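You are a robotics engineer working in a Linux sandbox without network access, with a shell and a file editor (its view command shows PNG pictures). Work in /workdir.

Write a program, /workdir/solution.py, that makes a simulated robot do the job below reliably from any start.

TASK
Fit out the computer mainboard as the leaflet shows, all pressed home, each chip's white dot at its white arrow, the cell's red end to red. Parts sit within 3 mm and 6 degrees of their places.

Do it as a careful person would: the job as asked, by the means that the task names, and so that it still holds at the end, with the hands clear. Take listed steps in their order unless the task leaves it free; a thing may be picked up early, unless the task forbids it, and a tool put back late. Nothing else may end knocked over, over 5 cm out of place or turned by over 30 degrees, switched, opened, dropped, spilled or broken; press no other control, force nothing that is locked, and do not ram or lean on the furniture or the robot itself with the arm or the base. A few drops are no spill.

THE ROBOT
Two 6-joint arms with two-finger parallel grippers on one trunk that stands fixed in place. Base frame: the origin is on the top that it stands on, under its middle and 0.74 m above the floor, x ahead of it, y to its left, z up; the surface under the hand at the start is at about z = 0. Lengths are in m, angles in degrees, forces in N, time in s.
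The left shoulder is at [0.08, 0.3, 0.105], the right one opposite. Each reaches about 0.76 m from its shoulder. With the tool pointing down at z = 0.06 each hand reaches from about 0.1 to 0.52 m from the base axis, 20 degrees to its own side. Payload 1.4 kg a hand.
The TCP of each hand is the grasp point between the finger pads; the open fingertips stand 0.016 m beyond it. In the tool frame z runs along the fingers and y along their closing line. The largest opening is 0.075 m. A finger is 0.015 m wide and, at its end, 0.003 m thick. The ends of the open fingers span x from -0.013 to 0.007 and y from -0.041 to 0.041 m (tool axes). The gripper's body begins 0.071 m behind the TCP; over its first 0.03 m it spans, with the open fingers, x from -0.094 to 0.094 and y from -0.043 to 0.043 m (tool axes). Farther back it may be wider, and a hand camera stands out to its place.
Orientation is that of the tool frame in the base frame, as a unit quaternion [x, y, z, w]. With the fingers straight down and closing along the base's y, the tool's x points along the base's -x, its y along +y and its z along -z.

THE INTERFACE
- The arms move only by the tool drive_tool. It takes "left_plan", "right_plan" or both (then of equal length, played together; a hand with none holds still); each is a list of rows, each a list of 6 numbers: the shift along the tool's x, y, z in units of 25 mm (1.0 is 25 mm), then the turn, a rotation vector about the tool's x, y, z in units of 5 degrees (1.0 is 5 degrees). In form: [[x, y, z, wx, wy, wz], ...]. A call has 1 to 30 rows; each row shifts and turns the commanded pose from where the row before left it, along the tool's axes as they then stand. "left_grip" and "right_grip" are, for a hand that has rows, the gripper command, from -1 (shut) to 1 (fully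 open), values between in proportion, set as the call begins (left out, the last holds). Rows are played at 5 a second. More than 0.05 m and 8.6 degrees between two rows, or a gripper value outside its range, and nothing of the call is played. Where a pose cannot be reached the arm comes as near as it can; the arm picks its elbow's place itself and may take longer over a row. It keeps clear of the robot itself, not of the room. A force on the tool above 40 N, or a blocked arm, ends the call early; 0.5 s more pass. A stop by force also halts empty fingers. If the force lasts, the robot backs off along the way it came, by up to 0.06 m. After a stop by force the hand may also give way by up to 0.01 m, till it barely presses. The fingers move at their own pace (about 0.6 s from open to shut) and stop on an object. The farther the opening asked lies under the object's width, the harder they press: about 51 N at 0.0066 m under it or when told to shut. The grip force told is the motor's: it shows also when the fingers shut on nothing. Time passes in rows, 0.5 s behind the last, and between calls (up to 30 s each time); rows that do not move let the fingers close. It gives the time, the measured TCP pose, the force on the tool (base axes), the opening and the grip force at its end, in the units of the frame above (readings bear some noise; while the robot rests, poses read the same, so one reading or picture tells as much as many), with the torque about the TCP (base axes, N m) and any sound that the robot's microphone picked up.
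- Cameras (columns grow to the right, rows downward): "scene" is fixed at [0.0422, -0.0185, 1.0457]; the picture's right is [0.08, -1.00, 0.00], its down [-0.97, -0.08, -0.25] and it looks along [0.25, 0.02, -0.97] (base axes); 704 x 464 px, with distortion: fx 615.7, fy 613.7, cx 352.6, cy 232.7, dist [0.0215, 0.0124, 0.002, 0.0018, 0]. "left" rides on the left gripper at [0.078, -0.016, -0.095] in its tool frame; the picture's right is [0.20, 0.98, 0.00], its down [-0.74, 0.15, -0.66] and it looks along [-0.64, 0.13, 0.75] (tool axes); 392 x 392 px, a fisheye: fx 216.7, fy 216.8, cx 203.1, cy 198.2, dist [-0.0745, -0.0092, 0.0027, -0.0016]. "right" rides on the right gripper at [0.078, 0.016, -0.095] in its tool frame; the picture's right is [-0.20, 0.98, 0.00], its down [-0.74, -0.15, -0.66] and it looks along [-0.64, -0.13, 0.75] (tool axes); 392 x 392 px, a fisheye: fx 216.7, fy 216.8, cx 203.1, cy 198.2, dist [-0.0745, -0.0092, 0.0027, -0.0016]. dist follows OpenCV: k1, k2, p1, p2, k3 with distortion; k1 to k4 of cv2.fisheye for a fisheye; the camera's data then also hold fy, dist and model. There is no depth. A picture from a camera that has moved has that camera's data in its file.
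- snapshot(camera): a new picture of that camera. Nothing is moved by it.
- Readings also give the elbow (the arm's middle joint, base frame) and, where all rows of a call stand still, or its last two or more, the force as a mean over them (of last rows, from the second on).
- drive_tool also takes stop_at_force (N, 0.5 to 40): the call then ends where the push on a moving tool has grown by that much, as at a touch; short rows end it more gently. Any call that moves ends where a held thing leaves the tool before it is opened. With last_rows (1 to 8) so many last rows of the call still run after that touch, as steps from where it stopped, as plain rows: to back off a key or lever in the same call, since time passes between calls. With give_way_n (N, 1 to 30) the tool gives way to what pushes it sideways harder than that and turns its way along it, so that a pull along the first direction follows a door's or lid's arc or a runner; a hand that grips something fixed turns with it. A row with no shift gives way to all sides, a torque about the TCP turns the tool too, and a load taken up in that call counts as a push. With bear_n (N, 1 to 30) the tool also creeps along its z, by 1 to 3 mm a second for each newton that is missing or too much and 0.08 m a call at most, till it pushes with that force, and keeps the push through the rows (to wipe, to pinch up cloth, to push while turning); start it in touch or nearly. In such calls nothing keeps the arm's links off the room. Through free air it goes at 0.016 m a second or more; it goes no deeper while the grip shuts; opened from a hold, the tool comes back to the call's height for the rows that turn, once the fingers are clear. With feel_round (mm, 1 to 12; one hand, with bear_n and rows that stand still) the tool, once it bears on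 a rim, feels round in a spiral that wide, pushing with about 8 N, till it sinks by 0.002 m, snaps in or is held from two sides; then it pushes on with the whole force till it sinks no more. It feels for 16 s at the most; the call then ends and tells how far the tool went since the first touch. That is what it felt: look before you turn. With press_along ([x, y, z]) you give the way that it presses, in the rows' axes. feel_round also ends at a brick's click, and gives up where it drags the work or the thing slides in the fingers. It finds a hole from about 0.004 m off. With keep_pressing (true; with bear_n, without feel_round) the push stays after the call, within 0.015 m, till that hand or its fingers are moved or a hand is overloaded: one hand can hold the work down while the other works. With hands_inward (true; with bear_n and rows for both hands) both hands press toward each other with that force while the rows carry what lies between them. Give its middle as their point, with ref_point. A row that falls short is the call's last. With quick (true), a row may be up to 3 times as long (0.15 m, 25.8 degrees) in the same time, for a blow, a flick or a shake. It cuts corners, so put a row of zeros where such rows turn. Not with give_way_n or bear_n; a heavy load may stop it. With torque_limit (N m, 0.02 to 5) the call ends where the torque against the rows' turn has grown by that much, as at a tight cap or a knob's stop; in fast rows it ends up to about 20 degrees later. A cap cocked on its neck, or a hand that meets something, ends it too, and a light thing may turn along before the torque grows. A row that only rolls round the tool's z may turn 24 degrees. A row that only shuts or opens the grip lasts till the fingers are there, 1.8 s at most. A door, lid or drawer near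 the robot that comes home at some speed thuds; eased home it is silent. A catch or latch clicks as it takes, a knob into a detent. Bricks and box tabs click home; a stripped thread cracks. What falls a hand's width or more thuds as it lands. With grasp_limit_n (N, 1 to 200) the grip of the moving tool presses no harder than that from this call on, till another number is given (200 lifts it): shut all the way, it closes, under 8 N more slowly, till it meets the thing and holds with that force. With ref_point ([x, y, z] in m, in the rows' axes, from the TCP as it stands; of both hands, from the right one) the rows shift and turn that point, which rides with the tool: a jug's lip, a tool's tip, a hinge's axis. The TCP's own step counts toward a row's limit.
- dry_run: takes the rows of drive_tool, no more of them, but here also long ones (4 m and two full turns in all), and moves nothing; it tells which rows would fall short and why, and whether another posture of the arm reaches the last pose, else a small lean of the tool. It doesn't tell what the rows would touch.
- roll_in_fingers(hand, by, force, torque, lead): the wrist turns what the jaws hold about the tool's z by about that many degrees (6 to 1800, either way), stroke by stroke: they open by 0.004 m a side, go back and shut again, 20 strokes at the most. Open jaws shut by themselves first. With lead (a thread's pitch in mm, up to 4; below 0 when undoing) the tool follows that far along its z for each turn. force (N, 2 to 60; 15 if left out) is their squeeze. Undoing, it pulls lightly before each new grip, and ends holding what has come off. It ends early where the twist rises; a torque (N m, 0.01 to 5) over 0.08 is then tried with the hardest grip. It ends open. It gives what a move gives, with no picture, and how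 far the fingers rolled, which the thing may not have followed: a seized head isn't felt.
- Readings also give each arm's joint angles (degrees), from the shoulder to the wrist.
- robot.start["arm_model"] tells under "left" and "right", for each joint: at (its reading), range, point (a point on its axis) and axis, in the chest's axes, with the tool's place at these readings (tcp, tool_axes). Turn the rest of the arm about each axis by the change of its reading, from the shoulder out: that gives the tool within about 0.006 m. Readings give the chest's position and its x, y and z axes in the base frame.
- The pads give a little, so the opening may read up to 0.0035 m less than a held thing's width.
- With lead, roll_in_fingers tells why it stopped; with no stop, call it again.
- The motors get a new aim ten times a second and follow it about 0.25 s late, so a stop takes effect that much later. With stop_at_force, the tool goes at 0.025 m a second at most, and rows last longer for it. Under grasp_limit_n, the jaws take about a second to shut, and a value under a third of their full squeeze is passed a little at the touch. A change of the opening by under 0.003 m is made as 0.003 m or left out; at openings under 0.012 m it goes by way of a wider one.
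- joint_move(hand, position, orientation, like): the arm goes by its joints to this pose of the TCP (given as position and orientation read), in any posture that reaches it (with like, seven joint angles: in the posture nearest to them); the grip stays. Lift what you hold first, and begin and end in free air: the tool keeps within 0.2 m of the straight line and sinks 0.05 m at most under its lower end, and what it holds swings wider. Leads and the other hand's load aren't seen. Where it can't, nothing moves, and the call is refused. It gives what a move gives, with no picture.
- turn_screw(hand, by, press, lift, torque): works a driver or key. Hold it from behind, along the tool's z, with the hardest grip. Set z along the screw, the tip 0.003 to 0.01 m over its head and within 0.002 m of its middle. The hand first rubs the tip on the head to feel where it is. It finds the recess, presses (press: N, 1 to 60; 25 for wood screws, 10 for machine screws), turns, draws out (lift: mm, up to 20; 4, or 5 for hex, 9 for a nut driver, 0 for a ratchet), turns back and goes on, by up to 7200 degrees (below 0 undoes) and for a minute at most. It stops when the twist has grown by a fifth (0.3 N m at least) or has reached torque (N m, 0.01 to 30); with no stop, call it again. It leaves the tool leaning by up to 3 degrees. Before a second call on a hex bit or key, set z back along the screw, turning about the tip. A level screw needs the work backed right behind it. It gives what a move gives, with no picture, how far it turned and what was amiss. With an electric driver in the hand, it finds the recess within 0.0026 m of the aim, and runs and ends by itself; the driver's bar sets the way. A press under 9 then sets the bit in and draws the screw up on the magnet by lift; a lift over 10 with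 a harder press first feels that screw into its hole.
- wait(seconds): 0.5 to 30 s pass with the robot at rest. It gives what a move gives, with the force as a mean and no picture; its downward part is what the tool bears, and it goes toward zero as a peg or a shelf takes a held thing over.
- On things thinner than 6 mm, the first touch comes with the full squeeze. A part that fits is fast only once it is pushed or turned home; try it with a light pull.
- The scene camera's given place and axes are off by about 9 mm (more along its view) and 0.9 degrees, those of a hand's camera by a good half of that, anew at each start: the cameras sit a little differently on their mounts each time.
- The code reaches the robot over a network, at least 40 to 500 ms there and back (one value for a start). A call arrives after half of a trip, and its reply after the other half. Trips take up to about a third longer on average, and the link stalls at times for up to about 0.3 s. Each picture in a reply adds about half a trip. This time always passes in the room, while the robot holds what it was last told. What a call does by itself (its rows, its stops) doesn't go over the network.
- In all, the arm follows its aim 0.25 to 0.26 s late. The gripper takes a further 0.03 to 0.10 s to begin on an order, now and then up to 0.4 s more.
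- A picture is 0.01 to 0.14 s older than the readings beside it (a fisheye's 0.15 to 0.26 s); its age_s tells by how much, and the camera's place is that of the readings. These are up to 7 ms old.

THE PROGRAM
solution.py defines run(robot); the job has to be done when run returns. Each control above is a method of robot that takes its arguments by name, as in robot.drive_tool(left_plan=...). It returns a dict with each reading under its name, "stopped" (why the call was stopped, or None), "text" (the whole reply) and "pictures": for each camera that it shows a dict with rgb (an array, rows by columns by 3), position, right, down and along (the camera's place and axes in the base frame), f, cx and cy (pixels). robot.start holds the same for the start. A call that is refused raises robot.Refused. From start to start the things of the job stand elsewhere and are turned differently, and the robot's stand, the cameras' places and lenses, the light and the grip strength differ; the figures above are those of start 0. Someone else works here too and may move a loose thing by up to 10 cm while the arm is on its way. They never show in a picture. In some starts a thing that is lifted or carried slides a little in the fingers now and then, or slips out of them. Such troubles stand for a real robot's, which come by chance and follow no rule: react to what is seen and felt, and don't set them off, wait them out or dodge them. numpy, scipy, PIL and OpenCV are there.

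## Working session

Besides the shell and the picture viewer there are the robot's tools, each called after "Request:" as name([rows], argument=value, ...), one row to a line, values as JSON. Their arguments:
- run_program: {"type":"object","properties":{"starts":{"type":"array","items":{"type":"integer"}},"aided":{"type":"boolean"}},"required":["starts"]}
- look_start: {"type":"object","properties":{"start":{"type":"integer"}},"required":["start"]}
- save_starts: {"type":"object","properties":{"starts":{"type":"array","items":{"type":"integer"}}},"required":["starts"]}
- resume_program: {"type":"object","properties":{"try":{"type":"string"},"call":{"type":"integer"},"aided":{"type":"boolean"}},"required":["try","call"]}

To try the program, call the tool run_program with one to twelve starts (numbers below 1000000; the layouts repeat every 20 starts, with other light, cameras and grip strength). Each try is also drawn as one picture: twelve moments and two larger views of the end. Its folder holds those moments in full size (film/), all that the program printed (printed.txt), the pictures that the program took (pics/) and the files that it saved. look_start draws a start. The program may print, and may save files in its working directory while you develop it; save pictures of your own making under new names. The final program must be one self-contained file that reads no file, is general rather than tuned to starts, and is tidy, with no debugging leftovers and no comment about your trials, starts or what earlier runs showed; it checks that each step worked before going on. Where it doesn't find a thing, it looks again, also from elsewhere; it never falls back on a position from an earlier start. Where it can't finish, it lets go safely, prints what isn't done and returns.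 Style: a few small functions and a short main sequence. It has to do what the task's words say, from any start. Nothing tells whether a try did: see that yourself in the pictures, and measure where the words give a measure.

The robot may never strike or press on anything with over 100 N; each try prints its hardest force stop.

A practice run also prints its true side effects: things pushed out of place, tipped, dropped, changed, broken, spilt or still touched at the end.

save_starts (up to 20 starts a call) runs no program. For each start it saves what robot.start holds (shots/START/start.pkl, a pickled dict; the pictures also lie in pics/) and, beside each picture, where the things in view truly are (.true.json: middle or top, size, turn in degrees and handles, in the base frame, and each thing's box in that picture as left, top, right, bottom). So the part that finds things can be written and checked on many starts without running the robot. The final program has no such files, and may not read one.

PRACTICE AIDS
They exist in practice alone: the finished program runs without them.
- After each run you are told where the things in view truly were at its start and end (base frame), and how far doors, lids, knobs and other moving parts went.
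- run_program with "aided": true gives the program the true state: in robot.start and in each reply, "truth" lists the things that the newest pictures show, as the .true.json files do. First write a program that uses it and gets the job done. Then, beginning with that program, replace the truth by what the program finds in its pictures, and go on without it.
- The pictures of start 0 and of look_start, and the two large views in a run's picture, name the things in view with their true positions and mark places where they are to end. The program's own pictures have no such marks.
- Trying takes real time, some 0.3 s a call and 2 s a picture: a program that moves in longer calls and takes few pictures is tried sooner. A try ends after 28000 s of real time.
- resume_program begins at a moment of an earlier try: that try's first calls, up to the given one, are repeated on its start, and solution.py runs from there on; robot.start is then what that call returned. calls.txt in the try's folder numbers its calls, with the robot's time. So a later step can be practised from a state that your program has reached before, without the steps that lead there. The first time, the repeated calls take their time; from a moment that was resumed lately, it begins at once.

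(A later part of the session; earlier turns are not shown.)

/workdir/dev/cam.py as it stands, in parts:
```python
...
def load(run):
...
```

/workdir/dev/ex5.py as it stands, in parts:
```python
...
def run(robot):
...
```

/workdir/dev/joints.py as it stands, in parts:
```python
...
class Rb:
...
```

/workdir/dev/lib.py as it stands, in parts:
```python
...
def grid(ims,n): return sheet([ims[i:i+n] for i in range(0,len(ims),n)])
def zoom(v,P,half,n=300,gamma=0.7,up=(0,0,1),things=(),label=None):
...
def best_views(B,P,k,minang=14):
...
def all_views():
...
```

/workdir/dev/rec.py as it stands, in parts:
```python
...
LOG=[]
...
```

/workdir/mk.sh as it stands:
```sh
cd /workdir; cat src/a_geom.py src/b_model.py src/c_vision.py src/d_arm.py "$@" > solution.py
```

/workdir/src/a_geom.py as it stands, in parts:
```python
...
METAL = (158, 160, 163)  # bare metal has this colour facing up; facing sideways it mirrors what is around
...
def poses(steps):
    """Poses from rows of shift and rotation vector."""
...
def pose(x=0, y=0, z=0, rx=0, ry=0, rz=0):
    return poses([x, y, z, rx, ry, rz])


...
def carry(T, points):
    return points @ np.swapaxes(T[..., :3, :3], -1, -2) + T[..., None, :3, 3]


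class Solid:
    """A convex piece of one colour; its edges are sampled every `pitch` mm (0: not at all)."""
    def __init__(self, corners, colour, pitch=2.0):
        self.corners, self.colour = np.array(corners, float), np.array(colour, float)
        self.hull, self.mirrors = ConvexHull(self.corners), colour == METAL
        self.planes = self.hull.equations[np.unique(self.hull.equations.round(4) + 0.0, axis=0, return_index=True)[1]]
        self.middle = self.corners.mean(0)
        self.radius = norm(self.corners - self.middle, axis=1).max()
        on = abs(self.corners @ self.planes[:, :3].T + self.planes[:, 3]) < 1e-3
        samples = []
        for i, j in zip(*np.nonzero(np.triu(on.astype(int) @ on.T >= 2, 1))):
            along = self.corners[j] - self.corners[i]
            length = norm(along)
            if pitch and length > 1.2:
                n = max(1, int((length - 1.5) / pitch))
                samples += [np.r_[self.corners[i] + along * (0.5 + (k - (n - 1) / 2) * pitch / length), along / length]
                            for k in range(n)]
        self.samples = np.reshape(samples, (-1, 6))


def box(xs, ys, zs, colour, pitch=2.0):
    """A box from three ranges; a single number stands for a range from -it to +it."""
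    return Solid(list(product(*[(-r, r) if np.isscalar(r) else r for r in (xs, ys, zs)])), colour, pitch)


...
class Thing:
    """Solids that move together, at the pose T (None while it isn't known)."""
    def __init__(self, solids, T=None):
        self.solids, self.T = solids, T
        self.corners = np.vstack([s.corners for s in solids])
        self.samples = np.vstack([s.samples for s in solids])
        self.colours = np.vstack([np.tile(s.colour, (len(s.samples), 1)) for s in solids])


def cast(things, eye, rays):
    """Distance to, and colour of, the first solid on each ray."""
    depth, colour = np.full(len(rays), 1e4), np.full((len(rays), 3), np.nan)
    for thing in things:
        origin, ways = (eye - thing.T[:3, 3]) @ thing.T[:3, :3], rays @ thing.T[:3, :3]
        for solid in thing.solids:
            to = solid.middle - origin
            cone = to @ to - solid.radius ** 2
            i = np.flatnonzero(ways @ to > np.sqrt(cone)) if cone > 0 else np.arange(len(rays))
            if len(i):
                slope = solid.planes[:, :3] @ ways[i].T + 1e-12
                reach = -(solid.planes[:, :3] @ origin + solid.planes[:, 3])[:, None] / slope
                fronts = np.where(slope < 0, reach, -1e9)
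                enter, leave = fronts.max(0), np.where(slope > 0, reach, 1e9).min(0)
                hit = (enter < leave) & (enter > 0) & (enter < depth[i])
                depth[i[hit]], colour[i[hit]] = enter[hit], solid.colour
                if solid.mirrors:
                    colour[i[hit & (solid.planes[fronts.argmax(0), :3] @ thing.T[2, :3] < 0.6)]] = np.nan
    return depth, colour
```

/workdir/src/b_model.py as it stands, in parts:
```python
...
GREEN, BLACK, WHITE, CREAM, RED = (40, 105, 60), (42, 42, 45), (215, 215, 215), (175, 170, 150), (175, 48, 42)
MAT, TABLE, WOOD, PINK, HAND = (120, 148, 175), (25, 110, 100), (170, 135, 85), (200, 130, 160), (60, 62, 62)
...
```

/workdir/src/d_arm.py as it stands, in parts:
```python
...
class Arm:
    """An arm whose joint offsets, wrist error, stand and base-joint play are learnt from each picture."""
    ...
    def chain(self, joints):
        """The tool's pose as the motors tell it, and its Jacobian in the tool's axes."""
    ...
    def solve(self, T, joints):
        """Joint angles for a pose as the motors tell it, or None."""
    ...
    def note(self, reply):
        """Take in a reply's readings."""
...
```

View /workdir/tmp/s.png

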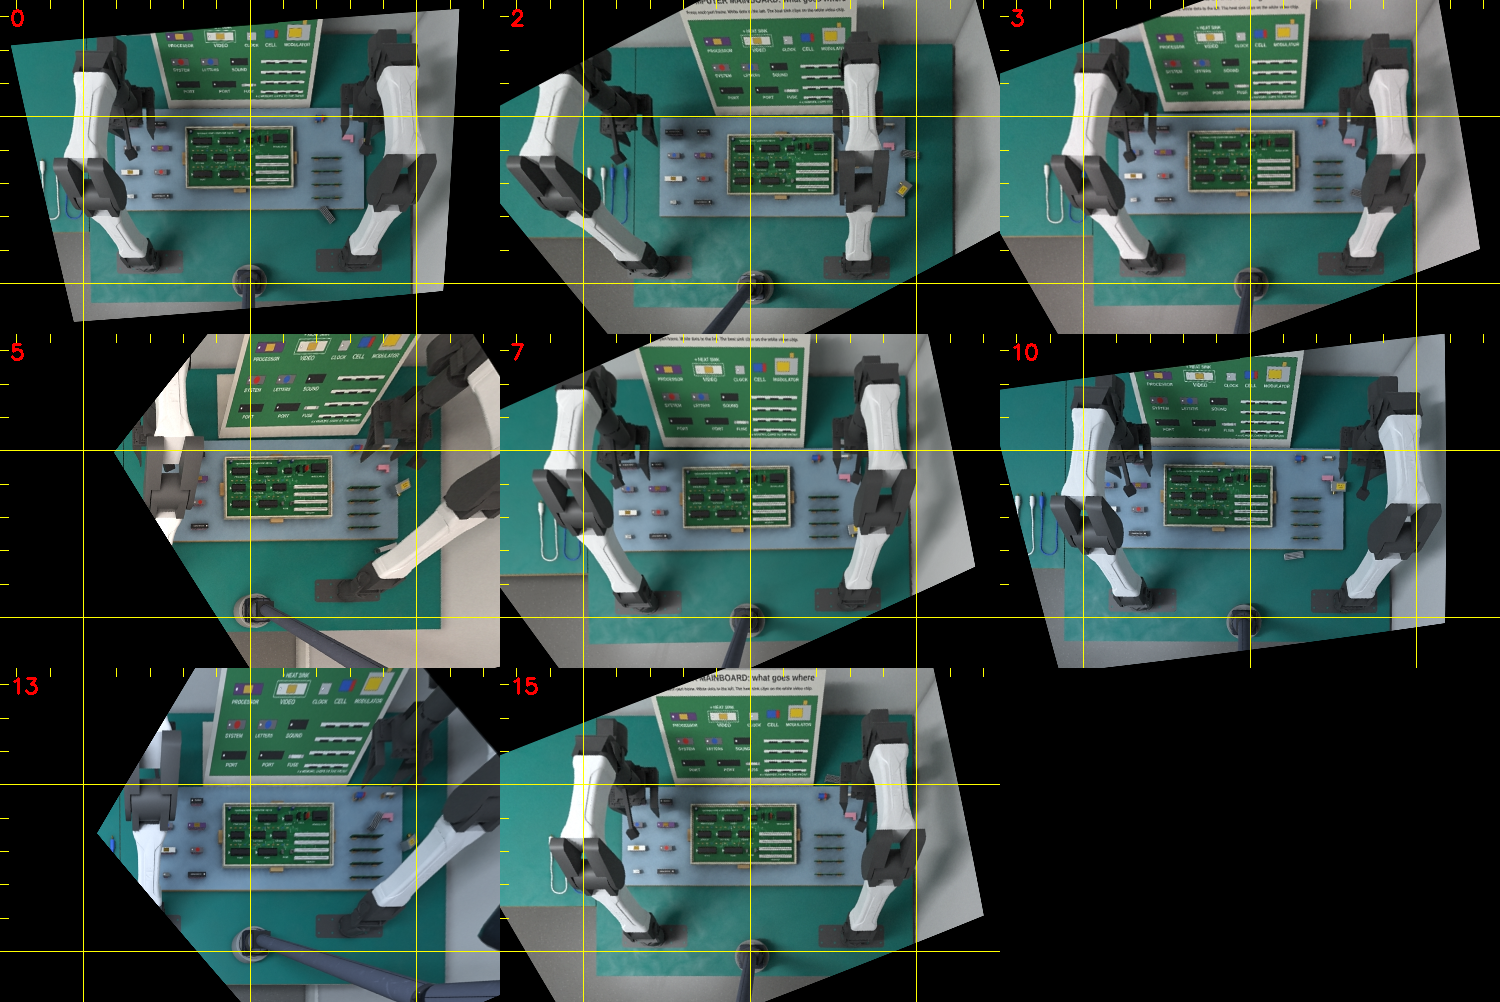

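```bash
cd /workdir && cat > tmp/t8.py <<'E'
exec(open('/workdir/dev/joints.py').read().split("def table")[0])
np.set_printoptions(precision=2,suppress=True,linewidth=250,formatter={'float':lambda x:'%5.2f'%x})
def seq(run,side,lo,hi):
    n=int(run.split('start')[1]); LOG,ex=pickle.load(open('/workdir/runs/%s/log.pkl'%run,'rb')); a=Arm(Rb(n),side,[])
    a.note([r for nm,kw,r in LOG[:lo] if nm=='drive_tool'][-1]); a.aim=a.read
    for i in range(lo,hi):
        name,kw,r=LOG[i]
        if name!='drive_tool': continue
        for row in kw[side+'_plan']: a.aim=a.aim@poses(np.array(row)*[25,25,25,5,5,5])
        a.note(r); c=a.solve(a.aim,a.joints); T,J=a.chain(a.joints); F=np.array(r[side+'_ft_force']); M=np.array(r[side+'_moment'])
        print(i,'lag',c-a.joints,'tauF',J[:3].T@(F@T[:3,:3])/1000/np.radians(1),'tauM',J[3:].T@(M@T[:3,:3]),'F',F,'M',M)
seq('007_start3','left',188,202); print(); seq('007_start3','left',127,139);print(); seq('007_start3','right',335,346)
E
python tmp/t8.py | cut -c1-230
```

```text
188 lag [-0.02  0.20 -0.05  0.04  0.06  0.00] tauF [-0.04  0.64  1.14  0.80 -0.03  0.10] tauM [ 0.04 -0.02 -0.02 -0.02 -0.02 -0.04] F [-2.50  2.40 -1.20] M [-0.03  0.00 -0.04]
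189 lag [ 0.04  0.23  0.87 -0.57  0.06 -0.03] tauF [-0.28 -0.71 -0.47 -0.01  0.15 -0.03] tauM [-0.04 -0.04 -0.04 -0.04 -0.04  0.04] F [ 0.70  0.30  1.80] M [-0.05  0.00  0.04]
190 lag [-0.06  0.33  0.69 -0.72  0.06 -0.12] tauF [ 0.11 -0.12  0.57  0.71 -0.06  0.10] tauM [-0.02 -0.08 -0.08 -0.08  0.04  0.02] F [-2.30  1.70  0.70] M [-0.03 -0.08  0.02]
191 lag [ 0.13  0.18  0.99 -0.42  0.05  0.13] tauF [-0.21 -1.34 -1.32 -0.50  0.17 -0.09] tauM [-0.01  0.08  0.08  0.08 -0.04  0.01] F [ 2.20 -1.30  3.10] M [ 0.03  0.08  0.01]
192 lag [-0.22  0.76 -0.02 -0.43  0.06 -0.28] tauF [ 0.38  0.49  1.21  0.97 -0.20  0.16] tauM [ 0.01 -0.06 -0.06 -0.06  0.06 -0.01] F [-3.70  2.10 -0.70] M [ 0.00 -0.08 -0.01]
193 lag [ 0.27  0.13  1.04 -0.19  0.04  0.18] tauF [-0.19 -1.10 -1.48 -0.84  0.15 -0.13] tauM [-0.02  0.03  0.03  0.03 -0.08  0.02] F [ 3.10 -2.20  2.30] M [-0.04  0.08  0.02]
194 lag [ 0.07  0.78  0.01  0.09 -0.07 -0.17] tauF [ 0.12  0.49  0.89  0.62 -0.09  0.09] tauM [-0.01 -0.06 -0.06 -0.06  0.03  0.01] F [-2.20  1.60 -0.90] M [-0.02 -0.06  0.01]
195 lag [ 0.04  0.77  1.80 -1.69 -0.07 -0.20] tauF [ 0.03 -2.69 -2.52 -0.87  0.15 -0.12] tauM [ 0.02  0.06  0.06  0.06 -0.07 -0.02] F [ 3.20 -3.00  6.30] M [-0.01  0.09 -0.02]
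196 lag [ 0.09  1.79  1.90 -2.12  0.03 -0.17] tauF [ 0.20 -3.93 -3.27 -0.80  0.14 -0.11] tauM [-0.02  0.01  0.01  0.01 -0.15  0.02] F [ 2.90 -3.30  9.50] M [-0.10  0.11  0.02]
197 lag [ 0.09  2.45  2.48 -3.02 -0.10 -0.27] tauF [ 0.14 -4.54 -3.27 -0.37  0.19 -0.06] tauM [-0.03  0.01  0.01  0.01 -0.17  0.04] F [ 1.80 -2.10 11.30] M [-0.11  0.13  0.03]
198 lag [ 0.12  3.14  3.08 -3.98 -0.11 -0.25] tauF [ 0.15 -5.98 -4.29 -0.47  0.26 -0.08] tauM [-0.06  0.04  0.04  0.04 -0.18  0.07] F [ 2.30 -2.60 14.90] M [-0.10  0.16  0.06]
199 lag [ 0.12  4.39  2.74 -4.07 -0.25 -0.34] tauF [ 0.01 -6.16 -3.77  0.21  0.32 -0.01] tauM [ 0.03  0.02  0.02  0.02 -0.18 -0.02] F [ 0.40 -0.40 15.80] M [-0.11  0.14 -0.03]
200 lag [ 0.12  5.21  3.13 -4.84 -0.50 -0.51] tauF [ 0.12 -7.33 -4.05  0.71  0.34  0.05] tauM [-0.04  0.01  0.01  0.01 -0.22  0.05] F [-1.20  0.70 19.10] M [-0.15  0.17  0.04]
201 lag [-0.06  0.36  0.31 -0.31 -0.09 -0.09] tauF [ 0.35 -0.35 -0.21  0.02 -0.12  0.03] tauM [-0.03  0.00  0.00  0.00  0.02  0.03] F [-0.60 -0.60  0.90] M [ 0.01 -0.01  0.03]

128 lag [-0.02  0.93 -0.05  0.50  0.03  0.11] tauF [ 0.03 -1.51 -1.71 -0.87  0.10 -0.13] tauM [ 0.02  0.08  0.08  0.08 -0.08 -0.01] F [ 3.20 -2.30  3.20] M [-0.01  0.11 -0.02]
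129 lag [-0.10  1.38 -0.78  0.78  0.03 -0.06] tauF [ 0.31  0.38  0.63  0.44 -0.16  0.09] tauM [-0.02  0.02  0.02  0.02 -0.04  0.02] F [-2.00  0.50 -0.70] M [-0.02  0.04  0.02]
130 lag [ 0.05  0.82  0.15  0.64 -0.06  0.17] tauF [ 0.05 -1.56 -1.80 -0.94  0.10 -0.14] tauM [ 0.01  0.04  0.04  0.04 -0.06 -0.01] F [ 3.40 -2.50  3.30] M [-0.02  0.07 -0.01]
131 lag [-0.16  1.28 -0.64  0.41 -0.00 -0.28] tauF [ 0.03  0.04  0.85  0.94 -0.04  0.14] tauM [-0.00 -0.07 -0.07 -0.07  0.01 -0.00] F [-3.20  2.10  0.40] M [-0.03 -0.06  0.00]
132 lag [ 0.15  0.93  0.02  1.01 -0.14  0.33] tauF [-0.32 -1.27 -1.65 -0.96  0.23 -0.17] tauM [ 0.03  0.09  0.09  0.09 -0.08 -0.02] F [ 3.90 -1.80  2.60] M [-0.01  0.12 -0.03]
133 lag [-0.09  1.49 -0.89  1.13 -0.05  0.02] tauF [-0.45  0.31  0.93  0.83  0.14  0.09] tauM [ 0.03 -0.02 -0.02 -0.02  0.00 -0.03] F [-2.20  2.80 -0.30] M [-0.01 -0.02 -0.03]
134 lag [-0.10  1.45  0.82 -0.53 -0.17  0.01] tauF [ 0.35 -1.95 -1.77 -0.64 -0.01 -0.08] tauM [ 0.02  0.05  0.05  0.05 -0.03 -0.02] F [ 2.00 -2.40  4.40] M [ 0.01  0.06 -0.02]
135 lag [-0.01  1.76  1.96 -1.74 -0.26  0.10] tauF [ 0.37 -4.08 -3.71 -1.33  0.14 -0.19] tauM [ 0.03  0.23  0.23  0.23  0.03 -0.02] F [ 4.70 -4.30  9.20] M [ 0.17  0.16 -0.03]
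136 lag [-0.24  3.05  1.34 -1.64 -0.99  0.02] tauF [ 0.03 -4.99 -3.75 -0.73  0.34 -0.14] tauM [ 0.01  0.18  0.18  0.18  0.05 -0.00] F [ 3.20 -2.30 11.80] M [ 0.15  0.11 -0.01]
137 lag [-0.24  3.89  1.47 -2.01 -1.28  0.02] tauF [ 0.45 -5.38 -3.47 -0.15  0.19 -0.03] tauM [ 0.02  0.23  0.23  0.23  0.03 -0.01] F [ 0.60 -1.70 13.10] M [ 0.17  0.16 -0.02]
138 lag [-0.04  1.20 -0.35  1.41 -0.16  0.08] tauF [-0.05 -1.20 -1.45 -0.77  0.12 -0.12] tauM [-0.06  0.20  0.20  0.20 -0.03  0.07] F [ 2.80 -1.80  2.50] M [ 0.10  0.18  0.06]

335 lag [-0.01 -0.05  0.16 -0.09 -0.09 -0.12] tauF [-0.10  0.22  0.82  0.67 -0.01  0.09] tauM [-0.03 -0.01 -0.01 -0.01 -0.02  0.03] F [-2.00 -2.00 -0.30] M [ 0.02  0.00 -0.03]
336 lag [ 0.03  0.09  1.44 -1.41  0.03 -0.07] tauF [ 0.15 -1.40 -1.17 -0.16  0.08 -0.03] tauM [-0.00  0.02  0.02  0.02  0.02  0.00] F [ 0.70  1.10  3.90] M [-0.03  0.00  0.00]
337 lag [-0.15  0.42  0.95 -1.24  0.03 -0.25] tauF [ 0.53 -1.13 -0.64  0.18 -0.14  0.06] tauM [ 0.02 -0.01 -0.01 -0.01  0.05 -0.02] F [-1.20  0.90  3.30] M [-0.03 -0.04  0.02]
338 lag [ 0.14  0.18  1.39 -1.09  0.14  0.20] tauF [ 0.22 -1.70 -1.51 -0.27  0.08 -0.04] tauM [-0.00  0.03  0.03  0.03 -0.06 -0.00] F [ 1.00  1.60  4.70] M [ 0.02  0.06  0.00]
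339 lag [-0.28  0.62  0.73 -1.35  0.26 -0.21] tauF [ 0.54 -0.90  0.00  0.66 -0.19  0.13] tauM [ 0.02 -0.04 -0.04 -0.04  0.06 -0.02] F [-2.80 -0.40  2.90] M [-0.01 -0.07  0.02]
340 lag [ 0.28 -0.03  1.76 -1.15  0.14  0.34] tauF [ 0.17 -1.30 -1.29 -0.35  0.06 -0.05] tauM [ 0.01  0.02  0.02  0.02 -0.06 -0.01] F [ 1.20  1.60  3.50] M [ 0.03  0.06  0.01]
341 lag [ 0.03  0.68  0.71 -0.81  0.15  0.09] tauF [ 0.20 -1.06 -0.24  0.53 -0.01  0.08] tauM [-0.02 -0.01 -0.01 -0.01 -0.01  0.02] F [-1.70 -0.70  3.30] M [ 0.02  0.00 -0.02]
342 lag [ 0.01  0.98  1.97 -2.25  0.15  0.07] tauF [ 0.21 -2.56 -1.97 -0.12  0.16 -0.03] tauM [-0.01  0.11  0.11  0.11 -0.06  0.01] F [ 0.80  1.40  7.20] M [-0.04  0.12 -0.01]
343 lag [ 0.02  1.31  2.93 -3.54  0.03  0.08] tauF [ 0.36 -4.17 -3.48 -0.46  0.26 -0.09] tauM [ 0.00  0.03  0.03  0.03 -0.10 -0.00] F [ 2.10  3.00 11.60] M [ 0.05  0.09  0.00]
344 lag [ 0.00  1.88  3.05 -3.89 -0.08  0.06] tauF [ 0.57 -4.53 -3.41 -0.13  0.19 -0.03] tauM [ 0.02  0.14  0.14  0.14  0.03 -0.02] F [ 0.70  2.60 12.80] M [-0.12  0.08  0.02]
345 lag [-0.12 -0.46  0.84 -0.88 -0.13 -0.06] tauF [ 0.03  0.35  0.94  0.68 -0.08  0.10] tauM [-0.01 -0.13 -0.13 -0.13 -0.08  0.01] F [-2.30 -1.80 -0.60] M [ 0.15 -0.04 -0.01]
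```

```bash
cd /workdir && cp -r src tmp/src_v1 && python - <<'E'
s=open('src/a_geom.py').read()
s=s.replace('''        self.corners, self.colour = np.array(corners, float), np.array(colour, float)
        self.hull, self.mirrors = ConvexHull(self.corners), colour == METAL
''','''        self.corners, self.colour = np.array(corners, float), colour
        self.hull = ConvexHull(self.corners)
''')
s=s.replace("if solid.mirrors:","if solid.colour == METAL:")
s=s.replace('''        self.colours = np.vstack([np.tile(s.colour, (len(s.samples), 1)) for s in solids])
''','''        self.colours = np.vstack([np.tile(s.colour, (len(s.samples), 1)) for s in solids])
        self.low, self.high = (np.array([end(s.corners, 0) for s in solids]) for end in (np.min, np.max))

    def skin(self, n):
        """About n points spread over the outside: places, normals, their solids' numbers, and the area of each."""
        rng = np.random.default_rng(0)
        faces = np.vstack([s.corners[s.hull.simplices] for s in self.solids])
        normals = np.vstack([s.hull.equations[:, :3] for s in self.solids])
        owners = np.repeat(np.arange(len(self.solids)), [len(s.hull.simplices) for s in self.solids])
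        areas = np.cumsum(norm(np.cross(faces[:, 1] - faces[:, 0], faces[:, 2] - faces[:, 0]), axis=1) / 2)
        i = rng.permutation(np.searchsorted(areas, (np.arange(n) + 0.5) * areas[-1] / n))
        points = np.einsum('nk,nkj->nj', rng.dirichlet((1, 1, 1), n), faces[i])
        bare = gap(points + 0.02 * normals[i], [Thing(self.solids, pose())]) > 0
        return points[bare], normals[i][bare], owners[i][bare], areas[-1] / n


def gap(points, things, most=8.0):
    """How far each point stays clear of the things; below 0 it is inside one."""
    least = np.full(len(points), most)
    for thing in things:
        local = carry(inv(thing.T), points)
        near = np.flatnonzero(((local > thing.low.min(0) - most) & (local < thing.high.max(0) + most)).all(1))
        close = ((local[near, None] > thing.low - most) & (local[near, None] < thing.high + most)).all(2)
        for k in np.flatnonzero(close.any(0)):
            i, planes = near[close[:, k]], thing.solids[k].planes
            least[i] = np.minimum(least[i], (local[i] @ planes[:, :3].T + planes[:, 3]).max(1))
    return least


def skyline(things):
    """A function that gives the height of the things at x and y."""
    heights, half = np.zeros((1400, 1400), np.float32), 700
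    outlines = [carry(thing.T, solid.corners) for thing in things for solid in thing.solids]
    for corners in sorted(outlines, key=lambda c: c[:, 2].max()):
        cv2.fillConvexPoly(heights, cv2.convexHull(np.int32(corners[:, 1::-1].round() + half)), corners[:, 2].max())
    return lambda points: heights[tuple(np.moveaxis(np.clip(points[..., :2] + half + 0.5, 0, 1399).astype(int), -1, 0))]
''')
open('src/a_geom.py','w').write(s)
E
cat > tmp/t9.py <<'E'
exec(open('/workdir/dev/lib.py').read())
AV=all_views(); ims=[]
leaf=Thing([Solid([(x+d,y,z) for x,z in ((162,0),(338,266)) for y in (-213,213) for d in (0,3)],WHITE,4)],pose())
tab=Thing([box((-450,330),(-515,450),(-9,0),TABLE,6)],pose())
for P in ((162,-213,0),(162,213,0),(338,-213,266),(250,-213,133),(250,213,133),(0,-515,0),(150,-515,0),(-150,-515,0),(74,142,40),(74,0,40),(74,-40,40),(-200,-326,0)):
    for v in best_views(AV,P,2,25)[:2]: ims.append(zoom(v,P,60 if P[2]!=40 else 25,213,things=[leaf,tab],label=str(P)+' %.0f %.0f %.0f'%tuple(v.T[:3,3]-P)))
cv2.imwrite('/workdir/tmp/m.png',grid(ims,6))
E
python tmp/t9.py
```

```text
(no output)
```

View /workdir/tmp/m.png

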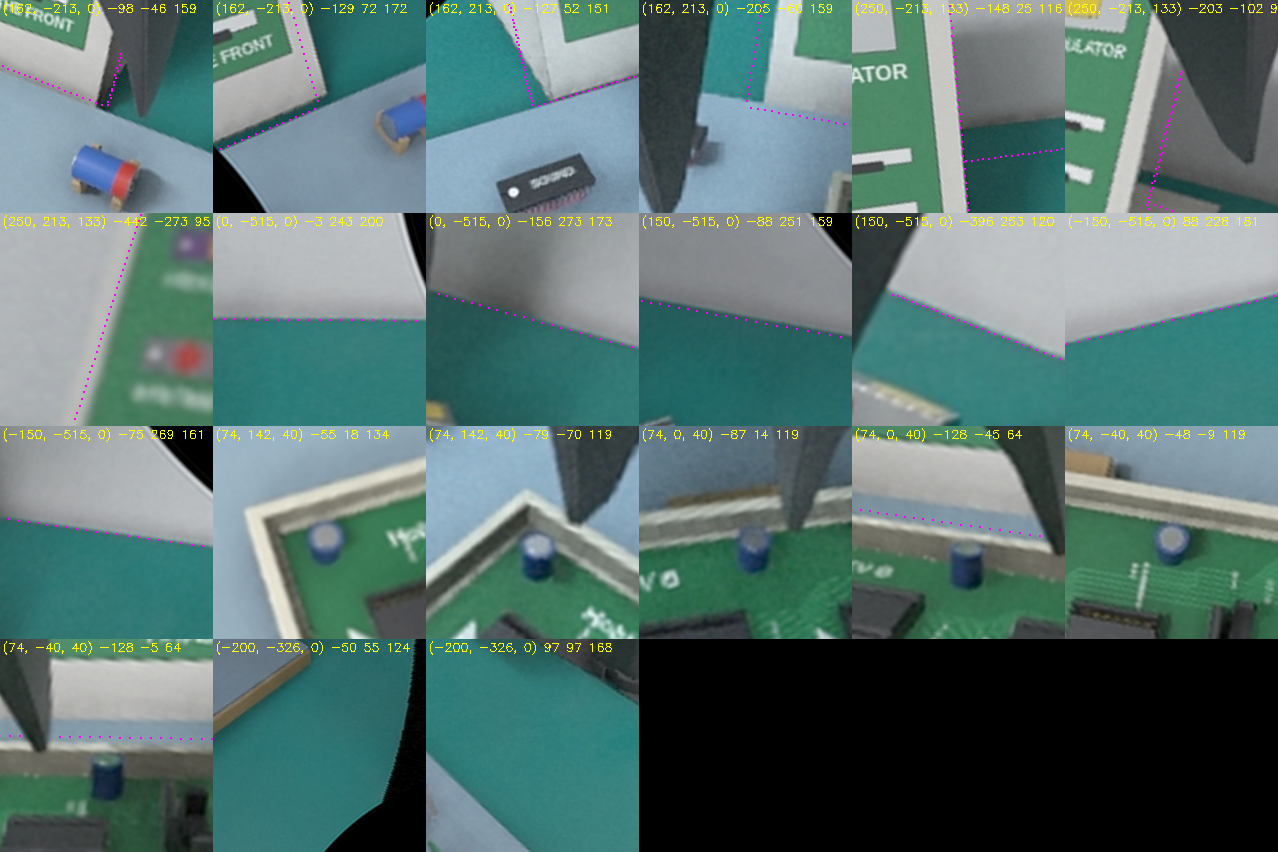

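```bash
cd /workdir; cat mk.sh; wc -l src/*.py dev/*.py; cat src/a_geom.py
```

```text
cd /workdir; cat src/a_geom.py src/b_model.py src/c_vision.py src/d_arm.py "$@" > solution.py
   150 src/a_geom.py
    99 src/b_model.py
   146 src/c_vision.py
   177 src/d_arm.py
    76 dev/ba.py
    45 dev/base0.py
    61 dev/cam.py
    21 dev/ex1.py
    25 dev/ex2.py
    23 dev/ex3.py
    64 dev/ex4.py
    77 dev/ex5.py
    22 dev/fake.py
   102 dev/fitall.py
    26 dev/fitall2.py
    65 dev/fitboard.py
    43 dev/fitfinger.py
    46 dev/fitloose.py
    26 dev/fitmat.py
    29 dev/fitmat2.py
    19 dev/fitmat3.py
    25 dev/joints.py
    26 dev/kin.py
    39 dev/kinfit.py
    39 dev/kinfit2.py
   129 dev/lib.py
    10 dev/mont.py
    23 dev/mosaic.py
    15 dev/rec.py
    24 dev/replay.py
    94 dev/track.py
  1766 total
"""Fits out the mainboard: finds board and parts with the hand cameras, sets each part in and presses it home.

Lengths are in mm and angles in degrees. Poses are 4 x 4 matrices in the board's frame: origin on the table
under the board's middle, x to the back, y to the left, z up.
"""
from itertools import product

import cv2
import numpy as np
from numpy.linalg import inv, norm
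from scipy.spatial import ConvexHull
from scipy.spatial.transform import Rotation

METAL = (158, 160, 163)  # bare metal has this colour facing up; facing sideways it mirrors what is around


class Trouble(Exception):
    """A step did not work."""


# ---------------------------------------------------------------- poses and shapes

def poses(steps):
    """Poses from rows of shift and rotation vector."""
    steps = np.asarray(steps, float)
    T = np.zeros(steps.shape[:-1] + (4, 4))
    T[..., :3, :3] = Rotation.from_rotvec(np.radians(steps[..., 3:])).as_matrix()
    T[..., :3, 3], T[..., 3, 3] = steps[..., :3], 1
    return T


def pose(x=0, y=0, z=0, rx=0, ry=0, rz=0):
    return poses([x, y, z, rx, ry, rz])


def step(A, B):
    """Shift and rotation vector that lead from pose A to pose B, in A's axes."""
    T = inv(A) @ B
    return np.r_[T[:3, 3], Rotation.from_matrix(T[:3, :3]).as_rotvec(degrees=True)]


def carry(T, points):
    return points @ np.swapaxes(T[..., :3, :3], -1, -2) + T[..., None, :3, 3]


class Solid:
    """A convex piece of one colour; its edges are sampled every `pitch` mm (0: not at all)."""

    def __init__(self, corners, colour, pitch=2.0):
        self.corners, self.colour = np.array(corners, float), colour
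        self.hull = ConvexHull(self.corners)
        self.planes = self.hull.equations[np.unique(self.hull.equations.round(4) + 0.0, axis=0, return_index=True)[1]]
        self.middle = self.corners.mean(0)
        self.radius = norm(self.corners - self.middle, axis=1).max()
        on = abs(self.corners @ self.planes[:, :3].T + self.planes[:, 3]) < 1e-3
        samples = []
        for i, j in zip(*np.nonzero(np.triu(on.astype(int) @ on.T >= 2, 1))):
            along = self.corners[j] - self.corners[i]
            length = norm(along)
            if pitch and length > 1.2:
                n = max(1, int((length - 1.5) / pitch))
                samples += [np.r_[self.corners[i] + along * (0.5 + (k - (n - 1) / 2) * pitch / length), along / length]
                            for k in range(n)]
        self.samples = np.reshape(samples, (-1, 6))


def box(xs, ys, zs, colour, pitch=2.0):
    """A box from three ranges; a single number stands for a range from -it to +it."""
    return Solid(list(product(*[(-r, r) if np.isscalar(r) else r for r in (xs, ys, zs)])), colour, pitch)


def ring(radius, n):
    angles = (np.arange(n) + 0.5) * 2 * np.pi / n
    return zip(radius * np.cos(angles), radius * np.sin(angles))


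def disc(x, y, zs, radius, colour, pitch=1.5):
    return Solid([(x + a, y + b, z) for a, b in ring(radius * 1.03, 8 if radius < 3 else 12) for z in zs], colour, pitch)


def rod(ys, radius, colour, pitch=1.5):
    return Solid([(a, y, b) for a, b in ring(radius * 1.01, 16) for y in ys], colour, pitch)


class Thing:
    """Solids that move together, at the pose T (None while it isn't known)."""

    def __init__(self, solids, T=None):
        self.solids, self.T = solids, T
        self.corners = np.vstack([s.corners for s in solids])
        self.samples = np.vstack([s.samples for s in solids])
        self.colours = np.vstack([np.tile(s.colour, (len(s.samples), 1)) for s in solids])
        self.low, self.high = (np.array([end(s.corners, 0) for s in solids]) for end in (np.min, np.max))

    def skin(self, n):
        """About n points spread over the outside: places, normals, their solids' numbers, and the area of each."""
        rng = np.random.default_rng(0)
        faces = np.vstack([s.corners[s.hull.simplices] for s in self.solids])
        normals = np.vstack([s.hull.equations[:, :3] for s in self.solids])
        owners = np.repeat(np.arange(len(self.solids)), [len(s.hull.simplices) for s in self.solids])
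        areas = np.cumsum(norm(np.cross(faces[:, 1] - faces[:, 0], faces[:, 2] - faces[:, 0]), axis=1) / 2)
        i = rng.permutation(np.searchsorted(areas, (np.arange(n) + 0.5) * areas[-1] / n))
        points = np.einsum('nk,nkj->nj', rng.dirichlet((1, 1, 1), n), faces[i])
        bare = gap(points + 0.02 * normals[i], [Thing(self.solids, pose())]) > 0
        return points[bare], normals[i][bare], owners[i][bare], areas[-1] / n


def gap(points, things, most=8.0):
    """How far each point stays clear of the things; below 0 it is inside one."""
    least = np.full(len(points), most)
    for thing in things:
        local = carry(inv(thing.T), points)
        near = np.flatnonzero(((local > thing.low.min(0) - most) & (local < thing.high.max(0) + most)).all(1))
        close = ((local[near, None] > thing.low - most) & (local[near, None] < thing.high + most)).all(2)
        for k in np.flatnonzero(close.any(0)):
            i, planes = near[close[:, k]], thing.solids[k].planes
            least[i] = np.minimum(least[i], (local[i] @ planes[:, :3].T + planes[:, 3]).max(1))
    return least


def skyline(things):
    """A function that gives the height of the things at x and y."""
    heights, half = np.zeros((1400, 1400), np.float32), 700
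    outlines = [carry(thing.T, solid.corners) for thing in things for solid in thing.solids]
    for corners in sorted(outlines, key=lambda c: c[:, 2].max()):
        cv2.fillConvexPoly(heights, cv2.convexHull(np.int32(corners[:, 1::-1].round() + half)), corners[:, 2].max())
    return lambda points: heights[tuple(np.moveaxis(np.clip(points[..., :2] + half + 0.5, 0, 1399).astype(int), -1, 0))]


def cast(things, eye, rays):
    """Distance to, and colour of, the first solid on each ray."""
    depth, colour = np.full(len(rays), 1e4), np.full((len(rays), 3), np.nan)
    for thing in things:
        origin, ways = (eye - thing.T[:3, 3]) @ thing.T[:3, :3], rays @ thing.T[:3, :3]
        for solid in thing.solids:
            to = solid.middle - origin
            cone = to @ to - solid.radius ** 2
            i = np.flatnonzero(ways @ to > np.sqrt(cone)) if cone > 0 else np.arange(len(rays))
            if len(i):
                slope = solid.planes[:, :3] @ ways[i].T + 1e-12
                reach = -(solid.planes[:, :3] @ origin + solid.planes[:, 3])[:, None] / slope
                fronts = np.where(slope < 0, reach, -1e9)
                enter, leave = fronts.max(0), np.where(slope > 0, reach, 1e9).min(0)
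                hit = (enter < leave) & (enter > 0) & (enter < depth[i])
                depth[i[hit]], colour[i[hit]] = enter[hit], solid.colour
                if solid.colour == METAL:
                    colour[i[hit & (solid.planes[fronts.argmax(0), :3] @ thing.T[2, :3] < 0.6)]] = np.nan
    return depth, colour
```

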